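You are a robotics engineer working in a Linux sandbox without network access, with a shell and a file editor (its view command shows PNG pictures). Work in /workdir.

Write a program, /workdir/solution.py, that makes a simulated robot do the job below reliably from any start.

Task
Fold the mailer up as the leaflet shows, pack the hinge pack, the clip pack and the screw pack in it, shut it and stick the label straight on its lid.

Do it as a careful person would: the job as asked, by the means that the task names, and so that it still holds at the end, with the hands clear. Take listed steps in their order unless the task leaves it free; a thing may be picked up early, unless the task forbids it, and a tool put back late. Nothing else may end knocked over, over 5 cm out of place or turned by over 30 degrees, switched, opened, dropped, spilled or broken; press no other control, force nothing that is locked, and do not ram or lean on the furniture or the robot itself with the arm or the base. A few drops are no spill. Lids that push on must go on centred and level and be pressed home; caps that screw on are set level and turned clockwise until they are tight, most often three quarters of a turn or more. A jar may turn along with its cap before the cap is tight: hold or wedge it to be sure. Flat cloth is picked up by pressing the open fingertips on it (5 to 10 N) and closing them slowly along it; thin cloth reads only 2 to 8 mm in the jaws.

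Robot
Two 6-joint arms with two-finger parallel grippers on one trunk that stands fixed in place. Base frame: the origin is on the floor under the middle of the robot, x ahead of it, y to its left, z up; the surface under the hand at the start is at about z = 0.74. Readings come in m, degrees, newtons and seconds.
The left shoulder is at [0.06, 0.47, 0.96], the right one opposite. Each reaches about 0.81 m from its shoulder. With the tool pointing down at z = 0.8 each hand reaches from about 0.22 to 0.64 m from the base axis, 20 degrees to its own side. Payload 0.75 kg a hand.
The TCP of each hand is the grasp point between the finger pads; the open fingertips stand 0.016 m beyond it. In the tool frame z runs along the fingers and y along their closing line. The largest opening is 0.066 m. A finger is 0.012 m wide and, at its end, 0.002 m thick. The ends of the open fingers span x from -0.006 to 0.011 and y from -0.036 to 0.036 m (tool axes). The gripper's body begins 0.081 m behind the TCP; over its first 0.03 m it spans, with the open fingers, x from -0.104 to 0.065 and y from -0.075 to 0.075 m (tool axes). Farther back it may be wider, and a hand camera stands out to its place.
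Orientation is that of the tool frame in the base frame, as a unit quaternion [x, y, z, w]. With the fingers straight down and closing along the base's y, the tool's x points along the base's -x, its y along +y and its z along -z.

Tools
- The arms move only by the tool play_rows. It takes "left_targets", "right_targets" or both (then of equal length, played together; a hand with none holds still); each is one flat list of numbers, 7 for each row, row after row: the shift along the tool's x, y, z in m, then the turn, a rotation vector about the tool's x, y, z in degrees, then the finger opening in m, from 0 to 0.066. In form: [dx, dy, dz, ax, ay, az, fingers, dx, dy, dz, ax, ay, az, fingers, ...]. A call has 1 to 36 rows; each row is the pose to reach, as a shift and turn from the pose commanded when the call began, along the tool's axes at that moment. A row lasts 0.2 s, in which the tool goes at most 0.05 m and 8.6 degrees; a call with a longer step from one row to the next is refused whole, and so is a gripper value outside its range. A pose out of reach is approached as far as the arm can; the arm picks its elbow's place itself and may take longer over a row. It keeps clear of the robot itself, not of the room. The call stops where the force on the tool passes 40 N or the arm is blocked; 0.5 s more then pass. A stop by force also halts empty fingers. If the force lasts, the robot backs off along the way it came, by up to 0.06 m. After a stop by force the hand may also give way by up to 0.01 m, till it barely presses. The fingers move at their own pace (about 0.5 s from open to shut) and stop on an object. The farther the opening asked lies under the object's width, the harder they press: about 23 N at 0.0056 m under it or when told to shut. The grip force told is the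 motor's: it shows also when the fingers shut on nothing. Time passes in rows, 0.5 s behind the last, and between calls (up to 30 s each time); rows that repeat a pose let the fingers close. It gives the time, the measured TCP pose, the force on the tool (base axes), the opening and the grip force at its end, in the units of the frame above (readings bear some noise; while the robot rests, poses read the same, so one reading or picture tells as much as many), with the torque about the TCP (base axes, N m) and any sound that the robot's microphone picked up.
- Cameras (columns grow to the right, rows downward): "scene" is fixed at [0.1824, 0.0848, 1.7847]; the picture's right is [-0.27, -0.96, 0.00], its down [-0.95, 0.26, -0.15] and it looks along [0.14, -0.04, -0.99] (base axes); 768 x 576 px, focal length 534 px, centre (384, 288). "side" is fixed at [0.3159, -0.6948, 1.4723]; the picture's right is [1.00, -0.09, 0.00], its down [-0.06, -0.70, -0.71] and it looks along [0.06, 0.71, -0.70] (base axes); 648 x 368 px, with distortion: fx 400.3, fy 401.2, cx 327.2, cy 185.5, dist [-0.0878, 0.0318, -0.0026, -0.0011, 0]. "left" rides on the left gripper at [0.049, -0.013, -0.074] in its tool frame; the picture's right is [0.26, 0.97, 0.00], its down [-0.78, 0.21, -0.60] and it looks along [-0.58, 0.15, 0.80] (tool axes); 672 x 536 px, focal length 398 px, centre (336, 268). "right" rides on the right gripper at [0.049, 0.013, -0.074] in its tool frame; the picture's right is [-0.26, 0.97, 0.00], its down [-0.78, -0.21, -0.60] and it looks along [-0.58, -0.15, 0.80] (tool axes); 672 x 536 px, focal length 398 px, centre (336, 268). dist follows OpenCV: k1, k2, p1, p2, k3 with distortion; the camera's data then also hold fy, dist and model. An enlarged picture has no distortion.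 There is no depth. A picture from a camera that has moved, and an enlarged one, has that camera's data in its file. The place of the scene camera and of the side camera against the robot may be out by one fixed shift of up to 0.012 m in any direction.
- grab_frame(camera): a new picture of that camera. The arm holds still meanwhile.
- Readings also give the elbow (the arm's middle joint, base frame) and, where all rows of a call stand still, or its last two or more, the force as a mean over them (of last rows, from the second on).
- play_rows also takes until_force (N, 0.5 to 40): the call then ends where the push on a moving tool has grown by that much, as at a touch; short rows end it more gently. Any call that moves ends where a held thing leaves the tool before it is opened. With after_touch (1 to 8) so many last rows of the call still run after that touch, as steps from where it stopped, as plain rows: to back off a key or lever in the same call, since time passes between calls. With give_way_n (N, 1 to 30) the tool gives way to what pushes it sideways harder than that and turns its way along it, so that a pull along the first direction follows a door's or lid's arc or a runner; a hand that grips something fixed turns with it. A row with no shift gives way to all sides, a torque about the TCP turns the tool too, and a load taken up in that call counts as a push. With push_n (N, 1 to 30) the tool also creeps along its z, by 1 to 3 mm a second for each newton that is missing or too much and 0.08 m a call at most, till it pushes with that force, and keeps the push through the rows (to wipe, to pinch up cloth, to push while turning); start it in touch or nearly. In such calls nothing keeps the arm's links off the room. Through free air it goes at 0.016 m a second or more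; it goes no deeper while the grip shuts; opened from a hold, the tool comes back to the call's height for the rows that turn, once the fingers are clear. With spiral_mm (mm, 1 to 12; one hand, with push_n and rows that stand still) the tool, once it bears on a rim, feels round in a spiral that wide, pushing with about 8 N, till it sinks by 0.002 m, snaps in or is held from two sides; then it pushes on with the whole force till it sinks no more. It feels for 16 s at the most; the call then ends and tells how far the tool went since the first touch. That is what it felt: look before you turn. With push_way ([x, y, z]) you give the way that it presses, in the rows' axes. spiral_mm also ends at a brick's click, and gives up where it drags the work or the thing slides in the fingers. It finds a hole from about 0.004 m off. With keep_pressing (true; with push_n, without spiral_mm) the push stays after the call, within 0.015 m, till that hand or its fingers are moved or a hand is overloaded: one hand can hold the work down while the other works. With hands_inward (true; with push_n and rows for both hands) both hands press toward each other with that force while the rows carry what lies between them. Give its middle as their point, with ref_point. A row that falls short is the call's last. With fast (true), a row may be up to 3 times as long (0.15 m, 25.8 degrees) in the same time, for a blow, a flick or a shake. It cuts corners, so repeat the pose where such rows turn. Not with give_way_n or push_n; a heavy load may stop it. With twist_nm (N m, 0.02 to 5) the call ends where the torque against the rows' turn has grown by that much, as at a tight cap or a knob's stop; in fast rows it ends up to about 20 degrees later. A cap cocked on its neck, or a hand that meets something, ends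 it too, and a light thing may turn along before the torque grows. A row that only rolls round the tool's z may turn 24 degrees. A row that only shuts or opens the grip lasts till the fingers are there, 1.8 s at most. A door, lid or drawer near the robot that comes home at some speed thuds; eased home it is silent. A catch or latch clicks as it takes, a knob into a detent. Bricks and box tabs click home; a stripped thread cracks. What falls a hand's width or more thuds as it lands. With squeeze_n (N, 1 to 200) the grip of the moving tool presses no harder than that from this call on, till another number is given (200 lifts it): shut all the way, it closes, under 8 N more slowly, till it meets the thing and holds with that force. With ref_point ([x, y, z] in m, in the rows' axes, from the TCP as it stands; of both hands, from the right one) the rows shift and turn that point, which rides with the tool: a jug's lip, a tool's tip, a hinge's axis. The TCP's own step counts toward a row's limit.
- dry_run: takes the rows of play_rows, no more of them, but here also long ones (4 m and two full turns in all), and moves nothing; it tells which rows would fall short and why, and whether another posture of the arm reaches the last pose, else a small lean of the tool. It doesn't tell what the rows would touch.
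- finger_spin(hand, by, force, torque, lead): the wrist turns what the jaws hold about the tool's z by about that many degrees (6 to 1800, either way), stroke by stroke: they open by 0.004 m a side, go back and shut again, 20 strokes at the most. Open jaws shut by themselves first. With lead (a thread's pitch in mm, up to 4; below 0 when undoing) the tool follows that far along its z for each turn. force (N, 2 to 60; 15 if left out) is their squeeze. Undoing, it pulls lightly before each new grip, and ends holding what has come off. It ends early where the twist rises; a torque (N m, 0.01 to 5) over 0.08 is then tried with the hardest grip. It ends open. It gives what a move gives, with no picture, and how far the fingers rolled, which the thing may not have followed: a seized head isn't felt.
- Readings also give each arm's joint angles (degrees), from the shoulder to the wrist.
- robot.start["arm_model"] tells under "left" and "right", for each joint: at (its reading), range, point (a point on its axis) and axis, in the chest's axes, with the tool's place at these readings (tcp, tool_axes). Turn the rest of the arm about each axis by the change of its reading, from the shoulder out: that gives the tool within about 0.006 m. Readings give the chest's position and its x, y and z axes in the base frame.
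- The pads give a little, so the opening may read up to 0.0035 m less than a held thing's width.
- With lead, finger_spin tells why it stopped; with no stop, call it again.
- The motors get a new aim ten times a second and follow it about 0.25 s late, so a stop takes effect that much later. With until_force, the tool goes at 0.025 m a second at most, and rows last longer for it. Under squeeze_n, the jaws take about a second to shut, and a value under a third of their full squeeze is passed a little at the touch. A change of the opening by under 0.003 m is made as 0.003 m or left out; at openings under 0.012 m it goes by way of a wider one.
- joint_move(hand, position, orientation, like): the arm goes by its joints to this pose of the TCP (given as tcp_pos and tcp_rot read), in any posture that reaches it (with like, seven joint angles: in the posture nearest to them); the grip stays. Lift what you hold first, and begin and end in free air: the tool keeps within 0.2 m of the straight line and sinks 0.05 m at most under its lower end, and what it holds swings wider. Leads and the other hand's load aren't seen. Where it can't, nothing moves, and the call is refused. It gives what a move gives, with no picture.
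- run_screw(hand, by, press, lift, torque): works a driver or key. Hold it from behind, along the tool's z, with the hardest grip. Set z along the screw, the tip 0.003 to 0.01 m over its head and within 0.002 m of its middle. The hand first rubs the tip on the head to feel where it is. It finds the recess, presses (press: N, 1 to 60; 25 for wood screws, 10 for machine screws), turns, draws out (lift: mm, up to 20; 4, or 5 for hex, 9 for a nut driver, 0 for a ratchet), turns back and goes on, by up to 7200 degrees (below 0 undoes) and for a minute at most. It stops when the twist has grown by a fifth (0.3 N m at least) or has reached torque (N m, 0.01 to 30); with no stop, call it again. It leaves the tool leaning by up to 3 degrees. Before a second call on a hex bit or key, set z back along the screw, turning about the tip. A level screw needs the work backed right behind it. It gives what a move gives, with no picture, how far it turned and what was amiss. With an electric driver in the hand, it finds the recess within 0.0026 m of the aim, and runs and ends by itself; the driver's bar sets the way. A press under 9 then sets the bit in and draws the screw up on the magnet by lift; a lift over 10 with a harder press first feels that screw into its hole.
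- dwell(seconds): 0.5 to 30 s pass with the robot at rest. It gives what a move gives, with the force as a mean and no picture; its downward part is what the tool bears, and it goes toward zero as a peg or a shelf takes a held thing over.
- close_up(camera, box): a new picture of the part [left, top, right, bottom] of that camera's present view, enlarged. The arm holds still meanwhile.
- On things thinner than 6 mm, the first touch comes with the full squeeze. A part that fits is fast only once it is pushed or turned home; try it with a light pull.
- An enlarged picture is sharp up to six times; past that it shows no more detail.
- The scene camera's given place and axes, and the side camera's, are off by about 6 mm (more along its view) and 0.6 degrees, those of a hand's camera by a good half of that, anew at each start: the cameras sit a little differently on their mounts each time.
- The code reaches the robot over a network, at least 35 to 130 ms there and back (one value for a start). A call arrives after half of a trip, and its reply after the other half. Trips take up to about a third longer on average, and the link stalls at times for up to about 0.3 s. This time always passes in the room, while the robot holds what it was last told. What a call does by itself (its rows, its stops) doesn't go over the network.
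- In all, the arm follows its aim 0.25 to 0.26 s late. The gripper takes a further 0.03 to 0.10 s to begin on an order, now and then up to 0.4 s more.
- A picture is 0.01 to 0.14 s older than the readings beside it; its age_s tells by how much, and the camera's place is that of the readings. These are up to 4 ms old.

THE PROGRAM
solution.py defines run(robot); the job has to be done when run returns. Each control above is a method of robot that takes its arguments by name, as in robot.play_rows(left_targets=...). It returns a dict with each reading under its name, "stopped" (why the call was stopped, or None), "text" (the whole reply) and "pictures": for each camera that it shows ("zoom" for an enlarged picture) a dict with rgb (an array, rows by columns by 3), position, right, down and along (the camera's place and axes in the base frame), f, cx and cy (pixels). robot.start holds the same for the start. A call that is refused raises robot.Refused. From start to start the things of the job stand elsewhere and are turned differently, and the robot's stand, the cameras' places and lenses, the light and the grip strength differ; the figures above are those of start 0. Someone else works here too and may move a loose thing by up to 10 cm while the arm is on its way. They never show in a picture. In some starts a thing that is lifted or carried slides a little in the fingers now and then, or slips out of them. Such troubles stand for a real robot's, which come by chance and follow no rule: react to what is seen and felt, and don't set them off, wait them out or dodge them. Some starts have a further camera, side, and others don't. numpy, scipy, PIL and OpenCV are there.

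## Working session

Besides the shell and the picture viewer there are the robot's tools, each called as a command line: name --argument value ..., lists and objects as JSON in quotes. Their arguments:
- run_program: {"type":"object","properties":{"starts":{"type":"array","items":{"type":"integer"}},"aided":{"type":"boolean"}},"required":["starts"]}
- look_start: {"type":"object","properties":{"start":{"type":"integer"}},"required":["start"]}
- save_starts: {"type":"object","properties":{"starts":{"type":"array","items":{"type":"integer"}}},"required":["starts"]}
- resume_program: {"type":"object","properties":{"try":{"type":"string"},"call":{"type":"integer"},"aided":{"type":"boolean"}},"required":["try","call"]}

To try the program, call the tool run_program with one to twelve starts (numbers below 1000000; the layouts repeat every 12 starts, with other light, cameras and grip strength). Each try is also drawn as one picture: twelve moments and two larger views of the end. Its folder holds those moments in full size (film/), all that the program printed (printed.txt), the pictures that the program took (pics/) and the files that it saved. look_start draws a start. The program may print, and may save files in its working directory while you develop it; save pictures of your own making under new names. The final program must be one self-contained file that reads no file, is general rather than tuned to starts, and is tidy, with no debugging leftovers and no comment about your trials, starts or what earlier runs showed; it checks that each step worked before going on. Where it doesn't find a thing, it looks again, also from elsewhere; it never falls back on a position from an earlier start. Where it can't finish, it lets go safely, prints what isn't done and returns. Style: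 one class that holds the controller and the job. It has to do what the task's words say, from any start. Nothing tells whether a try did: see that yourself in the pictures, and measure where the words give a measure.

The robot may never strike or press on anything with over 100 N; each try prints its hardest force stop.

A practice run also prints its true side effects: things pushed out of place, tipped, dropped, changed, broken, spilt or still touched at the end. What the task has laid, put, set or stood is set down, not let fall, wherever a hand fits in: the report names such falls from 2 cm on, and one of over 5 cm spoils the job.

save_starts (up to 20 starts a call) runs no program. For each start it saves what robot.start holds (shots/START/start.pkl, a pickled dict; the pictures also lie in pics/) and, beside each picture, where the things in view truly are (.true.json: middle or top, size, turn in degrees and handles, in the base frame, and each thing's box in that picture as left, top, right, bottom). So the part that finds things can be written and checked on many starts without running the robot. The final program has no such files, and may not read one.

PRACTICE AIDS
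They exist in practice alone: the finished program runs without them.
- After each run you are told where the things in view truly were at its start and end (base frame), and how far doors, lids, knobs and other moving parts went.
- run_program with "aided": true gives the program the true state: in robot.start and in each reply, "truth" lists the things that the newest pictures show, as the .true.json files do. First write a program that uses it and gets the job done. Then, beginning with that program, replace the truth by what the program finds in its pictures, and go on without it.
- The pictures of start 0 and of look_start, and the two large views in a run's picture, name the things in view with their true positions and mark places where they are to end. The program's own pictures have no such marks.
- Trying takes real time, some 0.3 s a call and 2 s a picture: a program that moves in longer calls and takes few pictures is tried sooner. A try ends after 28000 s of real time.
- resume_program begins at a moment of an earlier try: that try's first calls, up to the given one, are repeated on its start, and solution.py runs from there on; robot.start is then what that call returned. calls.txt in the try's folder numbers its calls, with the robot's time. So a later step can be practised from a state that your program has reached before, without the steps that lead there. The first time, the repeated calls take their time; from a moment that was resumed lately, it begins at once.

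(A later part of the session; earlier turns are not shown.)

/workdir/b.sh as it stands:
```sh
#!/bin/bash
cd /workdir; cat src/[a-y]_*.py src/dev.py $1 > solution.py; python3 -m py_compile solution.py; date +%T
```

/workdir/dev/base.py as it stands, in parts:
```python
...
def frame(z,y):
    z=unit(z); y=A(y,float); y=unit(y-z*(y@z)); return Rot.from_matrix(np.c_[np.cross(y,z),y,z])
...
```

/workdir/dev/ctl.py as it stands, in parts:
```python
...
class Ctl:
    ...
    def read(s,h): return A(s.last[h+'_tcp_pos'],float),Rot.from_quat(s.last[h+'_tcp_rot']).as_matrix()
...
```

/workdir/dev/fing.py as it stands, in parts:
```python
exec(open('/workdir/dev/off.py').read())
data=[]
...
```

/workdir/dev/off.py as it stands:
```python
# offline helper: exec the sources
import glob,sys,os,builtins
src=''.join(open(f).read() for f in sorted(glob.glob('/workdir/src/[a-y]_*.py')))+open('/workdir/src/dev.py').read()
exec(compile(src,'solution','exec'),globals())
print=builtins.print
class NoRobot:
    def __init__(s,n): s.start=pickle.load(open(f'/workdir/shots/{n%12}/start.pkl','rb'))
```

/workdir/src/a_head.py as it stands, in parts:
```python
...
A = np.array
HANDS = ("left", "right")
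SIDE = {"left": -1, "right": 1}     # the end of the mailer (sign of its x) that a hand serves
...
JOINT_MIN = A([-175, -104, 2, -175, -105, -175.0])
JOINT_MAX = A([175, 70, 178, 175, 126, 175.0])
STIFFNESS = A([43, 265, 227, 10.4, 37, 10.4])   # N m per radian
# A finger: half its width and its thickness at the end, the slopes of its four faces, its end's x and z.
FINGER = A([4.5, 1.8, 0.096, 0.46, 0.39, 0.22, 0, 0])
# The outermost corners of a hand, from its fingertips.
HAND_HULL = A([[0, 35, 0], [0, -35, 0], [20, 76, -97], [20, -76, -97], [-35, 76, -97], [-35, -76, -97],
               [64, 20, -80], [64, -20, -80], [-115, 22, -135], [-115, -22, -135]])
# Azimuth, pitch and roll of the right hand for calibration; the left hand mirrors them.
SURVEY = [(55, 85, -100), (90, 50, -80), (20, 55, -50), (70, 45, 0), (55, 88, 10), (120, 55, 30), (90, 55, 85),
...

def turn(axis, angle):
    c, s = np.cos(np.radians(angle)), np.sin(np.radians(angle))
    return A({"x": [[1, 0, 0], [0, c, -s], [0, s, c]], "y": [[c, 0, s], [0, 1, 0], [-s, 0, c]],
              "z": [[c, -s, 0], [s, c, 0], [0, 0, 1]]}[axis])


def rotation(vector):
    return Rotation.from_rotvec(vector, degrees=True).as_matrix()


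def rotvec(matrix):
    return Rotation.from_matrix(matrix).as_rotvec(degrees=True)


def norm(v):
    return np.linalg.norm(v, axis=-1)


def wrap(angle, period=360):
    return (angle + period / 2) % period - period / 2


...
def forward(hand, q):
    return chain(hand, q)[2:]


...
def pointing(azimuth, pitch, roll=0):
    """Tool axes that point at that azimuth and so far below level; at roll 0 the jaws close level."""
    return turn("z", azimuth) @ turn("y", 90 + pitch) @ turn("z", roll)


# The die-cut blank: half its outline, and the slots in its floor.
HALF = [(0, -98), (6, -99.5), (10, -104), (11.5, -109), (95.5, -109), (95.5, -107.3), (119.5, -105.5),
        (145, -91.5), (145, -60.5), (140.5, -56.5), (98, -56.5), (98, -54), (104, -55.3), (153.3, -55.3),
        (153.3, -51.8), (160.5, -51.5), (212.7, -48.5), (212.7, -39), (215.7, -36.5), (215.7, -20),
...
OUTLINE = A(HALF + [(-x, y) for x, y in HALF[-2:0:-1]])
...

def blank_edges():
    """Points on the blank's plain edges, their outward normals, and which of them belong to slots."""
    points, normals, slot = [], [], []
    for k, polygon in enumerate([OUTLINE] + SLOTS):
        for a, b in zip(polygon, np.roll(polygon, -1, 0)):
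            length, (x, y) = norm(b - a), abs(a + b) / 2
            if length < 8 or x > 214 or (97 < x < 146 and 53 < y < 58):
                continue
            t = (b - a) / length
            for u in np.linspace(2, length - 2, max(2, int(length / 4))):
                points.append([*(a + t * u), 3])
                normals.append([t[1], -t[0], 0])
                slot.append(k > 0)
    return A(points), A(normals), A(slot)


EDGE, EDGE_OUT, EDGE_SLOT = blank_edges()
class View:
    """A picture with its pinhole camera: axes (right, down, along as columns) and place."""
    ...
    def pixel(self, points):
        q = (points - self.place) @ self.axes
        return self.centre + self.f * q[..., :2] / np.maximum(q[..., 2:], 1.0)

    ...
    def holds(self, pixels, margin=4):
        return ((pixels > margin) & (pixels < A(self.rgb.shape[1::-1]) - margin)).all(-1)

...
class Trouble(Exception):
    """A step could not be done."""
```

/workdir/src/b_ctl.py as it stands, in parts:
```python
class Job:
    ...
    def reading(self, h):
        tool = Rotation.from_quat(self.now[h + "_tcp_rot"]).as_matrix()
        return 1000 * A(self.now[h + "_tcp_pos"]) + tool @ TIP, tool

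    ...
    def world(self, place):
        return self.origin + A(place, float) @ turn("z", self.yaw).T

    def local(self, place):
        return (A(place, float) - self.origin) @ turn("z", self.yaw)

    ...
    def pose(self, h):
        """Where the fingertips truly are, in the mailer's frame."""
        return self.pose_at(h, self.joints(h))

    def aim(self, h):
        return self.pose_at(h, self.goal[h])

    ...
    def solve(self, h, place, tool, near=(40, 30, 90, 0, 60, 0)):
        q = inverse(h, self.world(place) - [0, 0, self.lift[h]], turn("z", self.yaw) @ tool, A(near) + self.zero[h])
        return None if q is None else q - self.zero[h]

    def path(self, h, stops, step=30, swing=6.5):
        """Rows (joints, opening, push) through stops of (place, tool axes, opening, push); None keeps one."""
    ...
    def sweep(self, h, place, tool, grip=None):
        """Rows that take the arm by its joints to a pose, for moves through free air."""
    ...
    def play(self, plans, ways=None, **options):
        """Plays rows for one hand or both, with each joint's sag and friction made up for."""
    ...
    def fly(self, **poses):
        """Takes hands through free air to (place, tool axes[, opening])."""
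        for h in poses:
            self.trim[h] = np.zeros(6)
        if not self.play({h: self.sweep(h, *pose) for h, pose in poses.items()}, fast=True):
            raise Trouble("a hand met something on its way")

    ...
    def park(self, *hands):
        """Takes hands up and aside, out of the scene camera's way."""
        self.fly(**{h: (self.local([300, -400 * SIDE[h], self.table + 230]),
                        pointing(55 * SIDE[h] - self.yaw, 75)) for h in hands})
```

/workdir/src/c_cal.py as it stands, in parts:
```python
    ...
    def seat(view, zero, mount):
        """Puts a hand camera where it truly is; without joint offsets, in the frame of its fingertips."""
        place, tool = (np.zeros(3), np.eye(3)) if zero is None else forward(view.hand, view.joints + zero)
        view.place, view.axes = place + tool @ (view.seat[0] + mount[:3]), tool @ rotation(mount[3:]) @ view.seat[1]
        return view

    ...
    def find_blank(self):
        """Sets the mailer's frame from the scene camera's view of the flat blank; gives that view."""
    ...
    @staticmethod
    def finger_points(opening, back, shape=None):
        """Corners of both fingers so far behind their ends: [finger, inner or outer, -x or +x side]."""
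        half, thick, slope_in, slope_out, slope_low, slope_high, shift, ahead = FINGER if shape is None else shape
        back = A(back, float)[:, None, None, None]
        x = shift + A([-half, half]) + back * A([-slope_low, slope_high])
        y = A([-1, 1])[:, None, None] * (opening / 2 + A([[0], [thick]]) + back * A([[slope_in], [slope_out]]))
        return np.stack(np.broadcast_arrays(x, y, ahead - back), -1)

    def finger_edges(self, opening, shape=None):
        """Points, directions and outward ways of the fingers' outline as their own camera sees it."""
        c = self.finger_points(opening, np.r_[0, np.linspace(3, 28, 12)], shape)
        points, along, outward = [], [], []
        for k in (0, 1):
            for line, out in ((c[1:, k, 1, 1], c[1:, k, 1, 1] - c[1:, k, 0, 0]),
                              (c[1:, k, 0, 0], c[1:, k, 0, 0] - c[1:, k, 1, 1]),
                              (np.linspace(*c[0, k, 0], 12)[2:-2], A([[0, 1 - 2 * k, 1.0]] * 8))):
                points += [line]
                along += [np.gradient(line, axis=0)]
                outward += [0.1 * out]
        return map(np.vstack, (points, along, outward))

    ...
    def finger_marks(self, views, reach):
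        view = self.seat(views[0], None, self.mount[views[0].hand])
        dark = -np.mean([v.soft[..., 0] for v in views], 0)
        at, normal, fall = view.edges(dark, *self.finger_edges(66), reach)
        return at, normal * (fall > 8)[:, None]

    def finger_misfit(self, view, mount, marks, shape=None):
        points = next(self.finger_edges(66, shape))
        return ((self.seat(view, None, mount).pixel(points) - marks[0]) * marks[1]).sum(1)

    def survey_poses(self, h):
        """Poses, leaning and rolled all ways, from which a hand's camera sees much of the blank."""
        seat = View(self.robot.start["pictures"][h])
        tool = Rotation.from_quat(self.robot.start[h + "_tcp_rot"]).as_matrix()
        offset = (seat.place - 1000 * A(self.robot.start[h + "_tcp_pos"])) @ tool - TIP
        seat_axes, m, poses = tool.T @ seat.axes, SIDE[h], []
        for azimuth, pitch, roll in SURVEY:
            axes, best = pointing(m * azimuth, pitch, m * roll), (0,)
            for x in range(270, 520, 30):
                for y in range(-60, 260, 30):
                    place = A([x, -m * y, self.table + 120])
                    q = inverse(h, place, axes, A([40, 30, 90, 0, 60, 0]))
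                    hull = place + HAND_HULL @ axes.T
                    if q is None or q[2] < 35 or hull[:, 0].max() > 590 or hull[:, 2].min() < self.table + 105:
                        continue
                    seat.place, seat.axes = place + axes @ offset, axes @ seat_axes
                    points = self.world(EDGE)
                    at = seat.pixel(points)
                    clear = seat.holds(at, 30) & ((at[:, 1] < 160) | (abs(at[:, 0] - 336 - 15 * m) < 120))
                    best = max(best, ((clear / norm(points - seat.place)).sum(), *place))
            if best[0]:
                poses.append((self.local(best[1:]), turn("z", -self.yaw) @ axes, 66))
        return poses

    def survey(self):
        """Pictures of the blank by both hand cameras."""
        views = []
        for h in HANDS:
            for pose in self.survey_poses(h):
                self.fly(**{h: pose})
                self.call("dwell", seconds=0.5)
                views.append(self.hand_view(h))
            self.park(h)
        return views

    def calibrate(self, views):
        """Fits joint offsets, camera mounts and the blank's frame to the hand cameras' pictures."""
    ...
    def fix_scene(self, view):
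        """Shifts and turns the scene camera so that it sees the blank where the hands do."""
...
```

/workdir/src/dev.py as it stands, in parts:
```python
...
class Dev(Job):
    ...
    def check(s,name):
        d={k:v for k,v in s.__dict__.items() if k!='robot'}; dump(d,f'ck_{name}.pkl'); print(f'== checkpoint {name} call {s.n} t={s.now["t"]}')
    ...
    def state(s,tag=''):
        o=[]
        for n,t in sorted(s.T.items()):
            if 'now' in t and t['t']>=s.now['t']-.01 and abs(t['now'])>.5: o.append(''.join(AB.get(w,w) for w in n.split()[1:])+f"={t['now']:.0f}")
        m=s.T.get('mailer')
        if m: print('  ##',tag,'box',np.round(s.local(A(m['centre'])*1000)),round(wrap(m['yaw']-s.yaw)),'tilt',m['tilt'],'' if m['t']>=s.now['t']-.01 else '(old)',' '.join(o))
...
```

View /workdir/tmp/a.png

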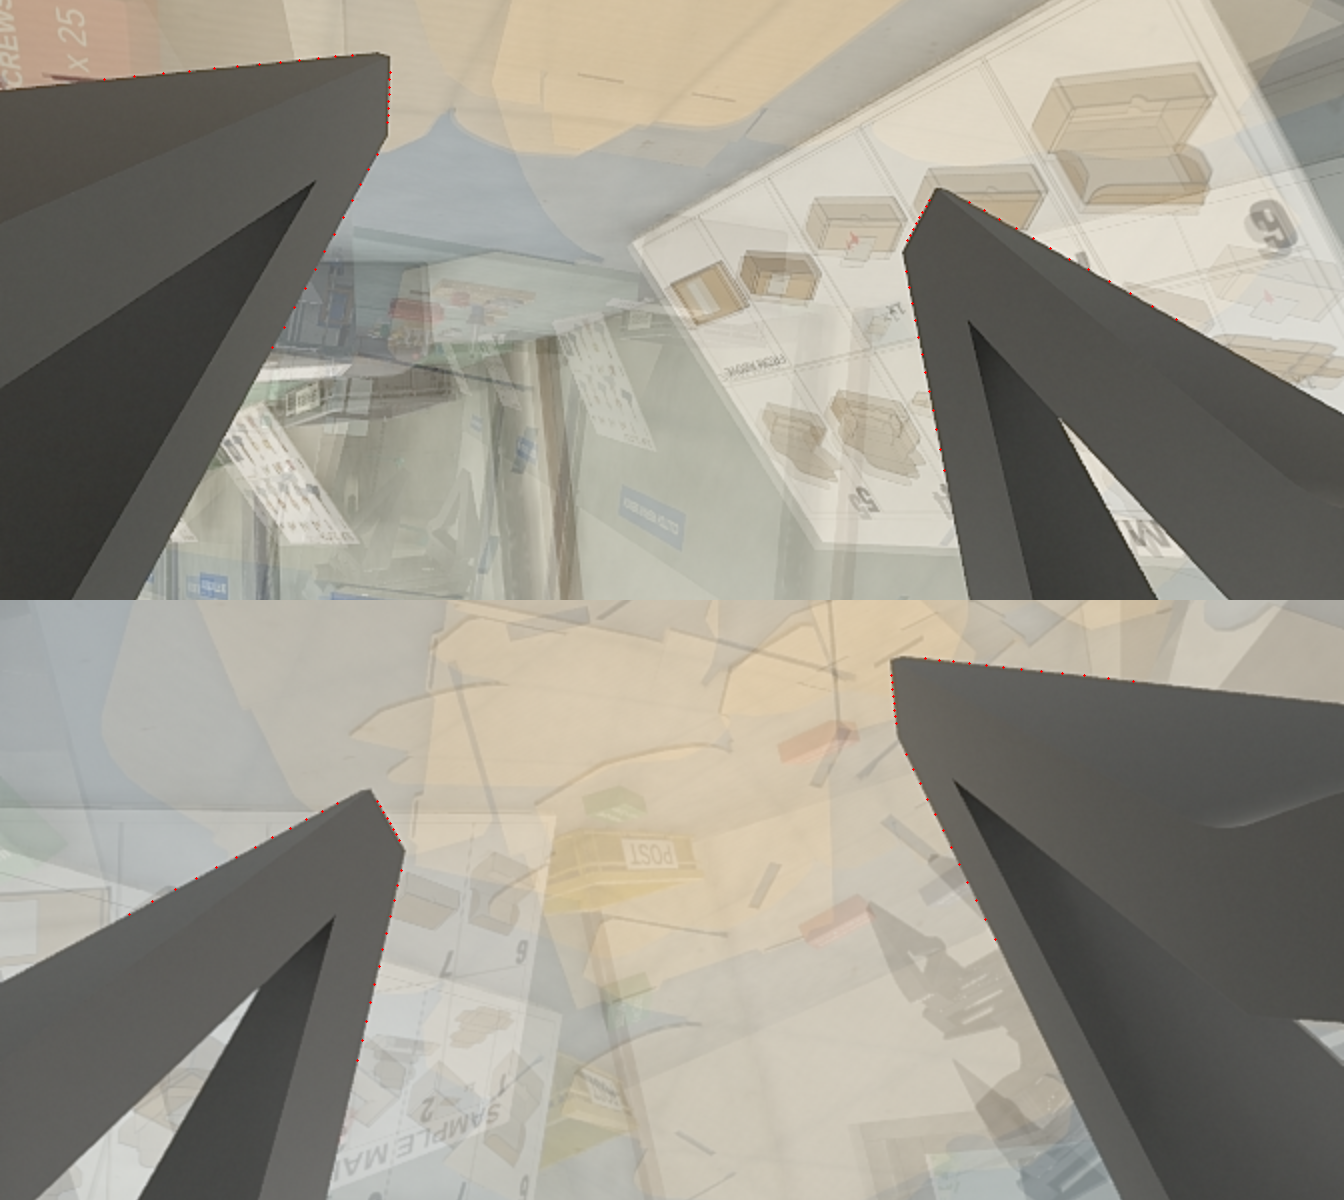

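```bash
cd /workdir; python3 - <<'E'
s=open('src/a_head.py').read()
s=s.replace("""# A finger: half its width and its thickness at the end, the slopes of its four faces, its end's x and z.
FINGER = A([4.5, 1.8, 0.096, 0.46, 0.39, 0.22, 0, 0])""","""# A finger: half its width and its thickness at the end, and the slopes of its four faces.
FINGER = (4.92, 2.02, 0.09, 0.425, 0.35, 0.2)""")
s=s.replace('''def blank_edges():''','''# The panels of the right half: parent, a point of the crease, the way outward from it, and the outline.
SHAPES = {
    "floor": (None, (0, 0), (0, 0), [(98, -54), (98, 54)]),
    "front": ("floor", (0, -54), (0, -1), [(0, -98), (6, -99.5), (11.5, -109), (95.5, -109), (95.5, -54)]),
    "back": ("floor", (0, 54), (0, 1), [(95.5, 54), (95.5, 109)]),
    "lid": ("back", (0, 109), (0, 1), [(87.5, 109), (87.5, 213)]),
    "tuck": ("lid", (0, 213), (0, 1), [(82, 213), (82, 238), (80.5, 246), (75.5, 253.5), (68.5, 258.5), (60, 260.5)]),
    "front ear": ("front", (95.5, 0), (1, 0), [(95.5, -107.3), (119.5, -105.5), (145, -91.5), (145, -60.5),
                                               (140.5, -56.5), (95.5, -56.5)]),
    "back ear": ("back", (95.5, 0), (1, 0), [(95.5, 56.5), (140.5, 56.5), (145, 60.5), (145, 91.5), (119.5, 105.5),
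                                             (95.5, 107.3)]),
    "wing": ("lid", (87.5, 0), (1, 0), [(87.5, 111), (99, 114), (108, 120.5), (116.5, 130), (126, 143), (132.7, 155),
                                        (132.7, 190.5), (87.5, 206)]),
    "outer": ("floor", (98, 0), (1, 0), [(98, -55), (153.3, -55.3), (153.3, 55.3), (98, 55)]),
    "top": ("outer", (153.3, 0), (1, 0), [(153.3, -51.8), (160.3, -51.5), (160.3, 51.5), (153.3, 51.8)]),
    "inner": ("top", (160.3, 0), (1, 0), [(160.3, -51.5), (212.7, -48.5), (212.7, 48.5), (160.3, 51.5)]),
}


def panels(folds):
    """Axes, shift and flat outline of each panel for these crease angles; side panels go by (name, side)."""
    found = {}
    for name, (parent, point, outward, outline) in SHAPES.items():
        for side in ((-1, 1) if outward[0] else (0,)):
            key, flip = ((name, side), [side, 1]) if side else (name, [1, 1])
            shape = A(outline) * flip if side else np.vstack([outline, A(outline)[::-1] * [-1, 1]])
            axes, shift = found.get(parent, found.get((parent, side), (np.eye(3), np.zeros(3))))[:2]
            hinge = np.r_[A(point) * flip, 1.5]
            fold = rotation(folds.get(key, 0) * np.cross(np.r_[A(outward) * flip, 0], [0, 0, 1]))
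            found[key] = (axes @ fold, shift + axes @ (hinge - fold @ hinge), shape)
    return found


def spot(folds, panel, x, y, z=1.5):
    """Where a point of the flat blank comes to lie."""
    axes, shift, _ = panels(folds)[panel]
    return axes @ [x, y, z] + shift


def blank_edges():''')
open('src/a_head.py','w').write(s)
s=open('src/c_cal.py').read()
s=s.replace("def finger_points(opening, back, shape=None)","def finger_points(opening, back)")
s=s.replace("slope_high, shift, ahead = FINGER if shape is None else shape","slope_high = FINGER").replace("x = shift + A([-half","x = A([-half").replace("ahead - back)","-back)")
s=s.replace("def finger_edges(self, opening, shape=None)","def finger_edges(self, opening)").replace("np.linspace(3, 28, 12)], shape)","np.linspace(3, 28, 12)])")
s=s.replace("marks, shape=None)","marks)").replace("self.finger_edges(66, shape)","self.finger_edges(66)")
open('src/c_cal.py','w').write(s)
E
cat > dev/geo.py <<'E'
exec(open('/workdir/dev/off.py').read())
from scipy.spatial import cKDTree
from functools import lru_cache
def boxpts(x,y,z,d=7):
    g=[np.linspace(a,b,max(2,int(abs(b-a)/d)+1)) for a,b in (x,y,z)]
    P=np.stack(np.meshgrid(*g,indexing='ij'),-1); m=np.ones(P.shape[:3],bool); m[1:-1,1:-1,1:-1]=False
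    return P[m]
BODY={'rail':boxpts((-35,20),(-76,76),(-97,-125)),'cam':boxpts((30,64),(-24,24),(-82,-112)),'d405':np.vstack([boxpts((-104,-60),(-22,22),(-97,-150)),boxpts((-115,-30),(-22,22),(-125,-160))]),
      'body':boxpts((-38,38),(-32,32),(-125,-250),10)}
@lru_cache(None)
def cloud(op):
    c=Job.finger_points(op,np.r_[0,1.5,3:90:3]); c[...,1]=c[...,1].clip(-op/2-36,op/2+36); c[...,0]=c[...,0].clip(-32,20)
    P=[];L=[]
    for k,nm in ((0,'f-'),(1,'f+')):
        for u in (0,.25,.5,.75,1):
            for v in (0,.25,.5,.75,1):
                if u in (0,1) or v in (0,1):
                    p=(c[:,k,0,0]*(1-u)+c[:,k,1,0]*u)*(1-v)+(c[:,k,0,1]*(1-u)+c[:,k,1,1]*u)*v
                    P.append(p); L+=[f'{nm}{-z:.0f}' for z in p[:,2]]
    for n,p in BODY.items(): P.append(p); L+=[n]*len(p)
    return np.vstack(P),A(L)
def polydist(p,poly):
    a=poly; b=np.roll(poly,-1,0); d=b-a; ok=norm(d)>1e-6; a,d,b=a[ok],d[ok],b[ok]
    r=p[:,None]-a; t=((r*d).sum(-1)/(d*d).sum(-1)).clip(0,1); dist=norm(r-t[...,None]*d).min(1)
    cross=((a[:,1]>p[:,None,1])!=(b[:,1]>p[:,None,1]))&(p[:,None,0]<a[:,0]+d[:,0]*(p[:,None,1]-a[:,1])/(d[:,1]+1e-12))
    return np.where(cross.sum(1)%2==1,0,dist)
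def nm(k): return k if isinstance(k,str) else k[0].replace(' ear','E')+'LR'[k[1]>0]
def clear(j,h,place,tool,op,folds,skip=6,other=None,lim=14):
    """clearances below lim; finger points within skip of the tip ignored"""
    P,L=cloud(round(op)); keep=-P[:,2]>=skip; L=L[keep]; P=P[keep]@tool.T+place; out={}
    def note(n,d):
        i=d.argmin()
        if d[i]<lim: out[n]=(round(float(d[i]),1),str(L[i]))
    for k,(ax,sh,poly) in panels(folds).items():
        q=(P-sh)@ax; near=abs(q[:,2]-1.5)<lim+2
        if ax[2,2]>.9999 and abs(sh[2])<.01: continue
        d=np.full(len(P),99.)
        if near.any(): d[near]=np.hypot(polydist(q[near,:2],poly),q[near,2]-1.5)-1.5
        note(nm(k),d)
    note('table',P[:,2]+np.where(np.char.startswith(L,'f'),lim-1,-3))
    W=j.world(P)
    note('stand',np.hypot((W[:,0]-180).clip(0),(W[:,2]-833).clip(0)))
    note('leaflet',(615+(W[:,2]-740)*.45-W[:,0])*.9+(abs(W[:,1])-260).clip(0))
    note('feeder',np.hypot((W[:,1]+290).clip(0),(W[:,2]-818).clip(0)))
    if other is not None:
        Q=cloud(round(other[2]))[0]@other[1].T+other[0]; note('hand',cKDTree(Q).query(P)[0]-15)
    q=j.solve(h,A(place,float),tool)
    if q is None: out['REACH']=(-99,'')
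    else:
        m=np.minimum(q-JOINT_MIN,JOINT_MAX-q); m[2]=q[2]-22; 
        if m.min()<8: out['joint']=(round(float(m.min()),1),int(m.argmin()))
        if abs(q[4])<15: out['sing']=(round(abs(q[4])),'')
    return out,q
def draw(j,hands,folds,eye=(300,-500,400),at=(0,20,50),f=900,size=(520,420)):
    eye=A(eye,float); z=A(at)-eye; z/=norm(z); x=np.cross(z,[0,1e-3,1]); x/=norm(x); R=np.c_[x,np.cross(z,x),z]
    pr=lambda P:(lambda q:(q[:,:2]/q[:,2:]*f+A(size)/2,q[:,2]))((P-eye)@R)
    im=np.full((size[1],size[0],3),235,np.uint8); items=[]
    for k,(ax,sh,poly) in panels(folds).items():
        u,d=pr(np.c_[poly,np.full(len(poly),1.5)]@ax.T+sh); s=.6+.4*abs(ax[:,2]@[.3,-.5,.8])
        items.append((d.mean()+(1e3 if ax[2,2]>.999 else 0),u,(110*s,170*s,220*s)))
    for place,tool,op in hands:
        P,L=cloud(round(op)); G=A([l[:2] for l in L])
        for g in set(G):
            u,d=pr(P[G==g]@tool.T+place); items.append((d.mean(),cv2.convexHull(u.astype(np.float32))[:,0],(90,90,90) if g[0]=='f' else (170,150,150)))
    for d,u,c in sorted(items,key=lambda t:-t[0]):
        u=np.round(u).astype(np.int32); o=im.copy(); cv2.fillPoly(o,[u],c); im=cv2.addWeighted(o,.8,im,.2,0); cv2.polylines(im,[u],True,(0,0,0),1,cv2.LINE_AA)
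    return im
def sheet(ims,cols=3,path='/workdir/tmp/a.png'):
    ims=ims+[ims[0]*0]*(-len(ims)%cols); cv2.imwrite(path,np.vstack([np.hstack(ims[i:i+cols]) for i in range(0,len(ims),cols)]))
J=Job(NoRobot(0)); J.origin=A([335,-20,740.]); J.yaw=-90.
E
cat > dev/design_survey.py <<'E'
exec(open('/workdir/dev/geo.py').read())
rng=np.random.default_rng(0)
h='right'; m=1
st=J.robot.start; seat=View(st['pictures'][h]); place,tool=J.reading(h); off=(seat.place-place)@tool; sax=tool.T@seat.axes
J.origin=A([340,-20,740.])
def camjac(q):
    # camera pose (box frame) wrt zero(6), mount(6), frame(4)
    def cam(x):
        p,R=forward(h,q+x[:6]); c=p+R@(off+x[6:9]); a=R@rotation(x[9:12])@sax
        F=turn('z',-(J.yaw+x[14])); return F@(c-J.origin-[x[12],x[13],x[15]]),F@a
    c0,a0=cam(np.zeros(16)); return c0,a0,A([np.r_[(lambda c,a:(c-c0,rotvec(a@a0.T)))(*cam(e*.01))]/.01 for e in np.eye(16)]).T
def tipjac(q):
    def tip(x): return turn('z',-(J.yaw+x[14]))@(forward(h,q+x[:6])[0]-J.origin-[x[12],x[13],x[15]])
    return A([(tip(e*.01)-tip(e*0))/.01 for e in np.eye(16)]).T
C=[]
for k in range(6000):
    az,pi,ro=rng.choice(range(110,231,10)),rng.choice(range(40,91,10)),rng.choice(range(-150,151,30))
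    pl=A([rng.choice(range(-80,221,20)),rng.choice(range(-80,161,20)),rng.choice([60,90,120,150])],float); R=pointing(az,pi,ro); q=J.solve(h,pl,R)
    if q is None or q[2]<38 or abs(q[4])<25 or (np.minimum(q-JOINT_MIN,JOINT_MAX-q)<15).any() or abs(q[3])>100: continue
    H=J.world(pl+HAND_HULL@R.T)
    if H[:,0].max()>575 or H[:,2].min()<795 or H[2:,2].min()<865 or H[:,0].min()<150 or H[:2,1].min()<-240: continue
    c,a,Jc=camjac(q); seat.place,seat.axes=c,a; at=seat.pixel(EDGE)
    ok=seat.holds(at,50)&((at[:,1]<170)|(abs(at[:,0]-330)<110))&((EDGE-c)@a[:,2]>30)&~EDGE_SLOT
    if ok.sum()<110: continue
    t=seat.pixel(EDGE+np.cross([0,0,1],EDGE_OUT))-at; n=np.c_[t[:,1],-t[:,0]]/norm(t)[:,None]; G=[]
    for e in np.eye(6)*.01:
        seat.place,seat.axes=c+e[:3],rotation(e[3:])@a; G.append(((seat.pixel(EDGE)-at)*n).sum(1)[ok]/.01)
    G=A(G).T; cov=np.linalg.inv(G.T@G/3**2+1e-6*np.eye(6))+np.diag([.6]*3+[.15]*3)**2
    C.append(((az,pi,ro,*pl),q,Jc.T@np.linalg.inv(cov)@Jc,ok.sum()))
print(len(C))
W=[]
for pl,az,pi,ro in [((135,175,0),180,70,90),((70,120,40),205,40,0),((40,0,10),190,65,0),((-40,-50,0),90,75,90),((215,60,0),180,70,90),((95,60,50),180,85,90),((85,20,3),150,48,0),((0,60,180),180,60,0),((0,60,55),180,75,0),((95,20,30),135,85,90)]:
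    for r in (ro,-ro):
        q=J.solve(h,A(pl,float),pointing(az,pi,r))
        if q is not None and abs(q[5])<150: W.append(tipjac(q))
W=np.vstack(W)
I0=np.diag(A([1,.7,.7,3,3,4,.6,.6,.6,.3,.3,.3,12,12,1,1.5])**-2.)
cost=lambda I:np.sqrt(np.trace(W@np.linalg.inv(I)@W.T)/len(W)*3)
for N in (5,7,9):
    S=[]
    for it in range(3*N):
        if len(S)==N: S.pop(0)
        I=I0+sum(C[i][2] for i in S); S.append(min(range(len(C)),key=lambda i:cost(I+C[i][2])))
    I=I0+sum(C[i][2] for i in S); print(N,cost(I),np.sqrt(np.diag(np.linalg.inv(I))))
    if N==7:
        for i in sorted(S,key=lambda i:C[i][1][5]): print([int(v) for v in C[i][0]],C[i][1].round(),C[i][3])
E
time python3 dev/design_survey.py
```

```text
301
5 0.9916607438036246 [0.63 0.2  0.23 0.11 0.12 0.38 0.39 0.46 0.53 0.12 0.11 0.29 4.96 3.16 0.63 1.16]
7 0.834905061702997 [0.62 0.19 0.19 0.08 0.08 0.34 0.35 0.44 0.49 0.1  0.08 0.29 4.93 3.13 0.63 1.  ]
[230, 80, 0, 160, 140, 60] [  31.   43.   72.   10.   69. -113.] 122
[120, 60, -120, 100, 100, 120] [ 46.  21. 103. -18.  27. -90.] 121
[110, 40, 30, 100, -20, 150] [ 70.   9. 128.  98. -36. -33.] 112
[200, 50, 90, 180, -80, 120] [ 29.   6. 133.  56.  50. -32.] 178
[230, 50, 120, -80, -40, 150] [52. 49. 51. 41. 81. 25.] 113
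[180, 40, -150, 120, 140, 150] [ 21.  29.  94.  62.  54. 104.] 113
[130, 60, 60, -80, -80, 120] [ 76.  32.  86. -26.  41. 112.] 153
9 0.7477414799888433 [0.62 0.18 0.19 0.08 0.07 0.34 0.35 0.43 0.46 0.1  0.08 0.29 4.93 3.13 0.63 0.94]
real	0m6.718s
user	0m6.766s
sys	0m0.072s
```

```bash
cd /workdir; python3 - <<'E'
import re
s=open('src/a_head.py').read()
a=s.index("# Azimuth, pitch and roll of the right hand for calibration"); b=s.index("\n\n\ndef turn")
s=s[:a]+'''# Azimuth, pitch, roll and place of the right hand for calibration; the left hand mirrors them.
SURVEY = [(230, 80, 0, 160, 130, 70), (120, 60, -120, 100, 100, 120), (110, 40, 30, 100, -20, 150),
          (200, 50, 90, 180, -80, 120), (230, 50, 120, -40, -40, 150), (180, 40, -150, 120, 140, 150),
          (130, 60, 60, -60, -80, 120)]
PIVOT = A([0, 40.0, 0])             # the blank is turned about this point of it,
PIVOT_PLACE = A([378, -15.0])       # which is brought to this place on the table'''+s[b:]
s=s.replace('''

# The die-cut blank''','''

def posed(hand, place, azimuth, pitch, roll=0):
    """A place and tool axes given for the right hand, mirrored if it is the left one."""
    m = SIDE[hand]
    return A(place, float) * [m, 1, 1], pointing(90 + m * (azimuth - 90), pitch, m * roll)


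# The die-cut blank''',1)
open('src/a_head.py','w').write(s)
s=open('src/c_cal.py').read()
a=s.index("    def survey_poses"); b=s.index("    def survey(self)")
s=s[:a]+s[b:]
s=s.replace("""            for pose in self.survey_poses(h):
                self.fly(**{h: pose})
""","""            for pose in SURVEY:
                self.fly(**{h: (*posed(h, pose[3:], *pose[:3]), 66)})
""")
open('src/c_cal.py','w').write(s)
E
cat > src/d_place.py <<'E'

    # ------------------------------------------------------------------ placing the blank
    def press(self, force=14, **poses):
        """Comes down on (place, tool axes[, opening]) and keeps pressing there."""
        self.fly(**{h: (p[0] + [0, 0, 30], p[1], p[2] if len(p) > 2 else 0) for h, p in poses.items()})
        self.play({h: self.path(h, [(p[0] + [0, 0, 5],), (p[0],), (None, None, None, [0, 0, -force])], 13)
                   for h, p in poses.items()})

    def release(self, *hands, up=30):
        """Takes the push off and lifts the hands."""
        self.play({h: self.path(h, [(None, None, None, [0, 0, 0]), (self.aim(h)[0] + [0, 0, up],)], 15) for h in hands})

    def drag_blank(self, shift, angle):
        """Slides and turns the flat blank with a fingertip of each hand."""
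        arm = {h: turn("z", -self.yaw - angle / 2) @ [0, -90 * SIDE[h], 0] for h in HANDS}
        self.press(12, **{h: (PIVOT + arm[h] + [0, 0, 1], pointing(65 * SIDE[h] - self.yaw, 58)) for h in HANDS})
        steps = np.linspace(0, 1, 2 + int((norm(shift) + 1.6 * abs(angle)) / 9))[1:]
        self.play({h: self.path(h, [(PIVOT + u * shift + turn("z", u * angle) @ arm[h] + [0, 0, 1],) for u in steps])
                   for h in HANDS})
        self.release(*HANDS)
        self.park(*HANDS)

    def place_blank(self):
        """Brings the blank before the robot with its lid pointing away; gives the scene camera's view of it."""
        for _ in range(9):
            view = self.find_blank()
            shift, angle = self.local([*PIVOT_PLACE, self.table]) - PIVOT, wrap(-90 - self.yaw)
            if norm(shift) < 10 and abs(angle) < 4:
                return view
            if norm(shift) > 30 and abs(angle) > 40:
                angle = 0
            self.drag_blank(shift, angle / max(1, np.ceil(abs(angle) / 65)))
        raise Trouble("the blank does not come to its place")

    def get_ready(self):
        """Places the blank and calibrates the hands and cameras on it."""
        self.park(*HANDS)
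        for _ in range(3):
            self.place_blank()
            before = self.world(OUTLINE @ np.eye(2, 3))
            views = self.survey()
            view = self.find_blank()
            if norm(self.world(OUTLINE @ np.eye(2, 3)) - before).max() < 3 and self.calibrate(views):
                return self.fix_scene(view)
        raise Trouble("the hands could not be calibrated")
E
cat > dev/chk1.py <<'E'
exec(open('/workdir/dev/geo.py').read())
J.origin=A([338,-15,740.])
for h in HANDS:
    pk=(J.local([300,-400*SIDE[h],970]),pointing(55*SIDE[h]+90,75)); J.goal[h]=J.solve(h,*pk)
    for p in [posed(h,p[3:],*p[:3]) for p in SURVEY]+[pk]:
        rows=J.sweep(h,*p); H=A([(lambda a,R:a+HAND_HULL@R.T)(*forward(h,r[0])) for r in rows]); J.goal[h]=rows[-1][0]
        print(h,len(rows),J.goal[h].round(),'minz',H[:,:,2].min().round(),'maxx',H[:,:,0].max().round(),'stand',np.hypot((H[...,0]-180).clip(0),(H[...,2]-833).clip(0)).min().round())
E
python3 dev/chk1.py
cat > dev/e7.py <<'E'
def main(robot):
    j=Dev(robot); fb=j.find_blank
    def f():
        v=fb(); print('blank',j.origin,round(j.yaw,1)); j.state('scene'); return v
    j.find_blank=f
    j.get_ready(); del j.find_blank; j.state('cal')
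    print(j.zero,j.mount,j.table,j.scene_fix); print([(len(e),round(float(np.median(e)),2)) for e in j.fit_error]); j.check('cal')
E
./b.sh dev/e7.py
```

```text
left 7 [  35.   44.   68.   10.   71. -109.] minz 810.0 maxx 549.0 stand 179.0
left 4 [ 50.  25.  97. -19.  31. -86.] minz 811.0 maxx 534.0 stand 144.0
left 11 [ 72.  13. 121. 103. -39. -36.] minz 844.0 maxx 449.0 stand 68.0
left 5 [ 35.   8. 130.  58.  47. -28.] minz 837.0 maxx 405.0 stand 75.0
left 6 [52. 48. 54. 41. 80. 24.] minz 845.0 maxx 471.0 stand 101.0
left 9 [ 25.  31.  90.  62.  52. 108.] minz 872.0 maxx 554.0 stand 138.0
left 8 [ 76.  34.  81. -26.  43. 112.] minz 826.0 maxx 539.0 stand 70.0
left 11 [  7. -26. 131.  12.  66. -52.] minz 858.0 maxx 464.0 stand 83.0
right 7 [  32.   41.   74.   10.   69. -112.] minz 810.0 maxx 546.0 stand 177.0
right 4 [ 47.  22. 103. -18.  28. -89.] minz 811.0 maxx 534.0 stand 144.0
right 11 [ 71.   9. 127.  99. -37. -33.] minz 844.0 maxx 450.0 stand 68.0
right 5 [ 30.   6. 133.  57.  49. -32.] minz 836.0 maxx 405.0 stand 74.0
right 5 [50. 42. 64. 41. 77. 19.] minz 846.0 maxx 471.0 stand 104.0
right 9 [ 22.  29.  94.  62.  54. 104.] minz 872.0 maxx 554.0 stand 138.0
right 8 [ 75.  29.  90. -27.  39. 113.] minz 825.0 maxx 538.0 stand 70.0
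right 11 [  7. -26. 131.  12.  66. -52.] minz 857.0 maxx 454.0 stand 82.0
05:45:24
```

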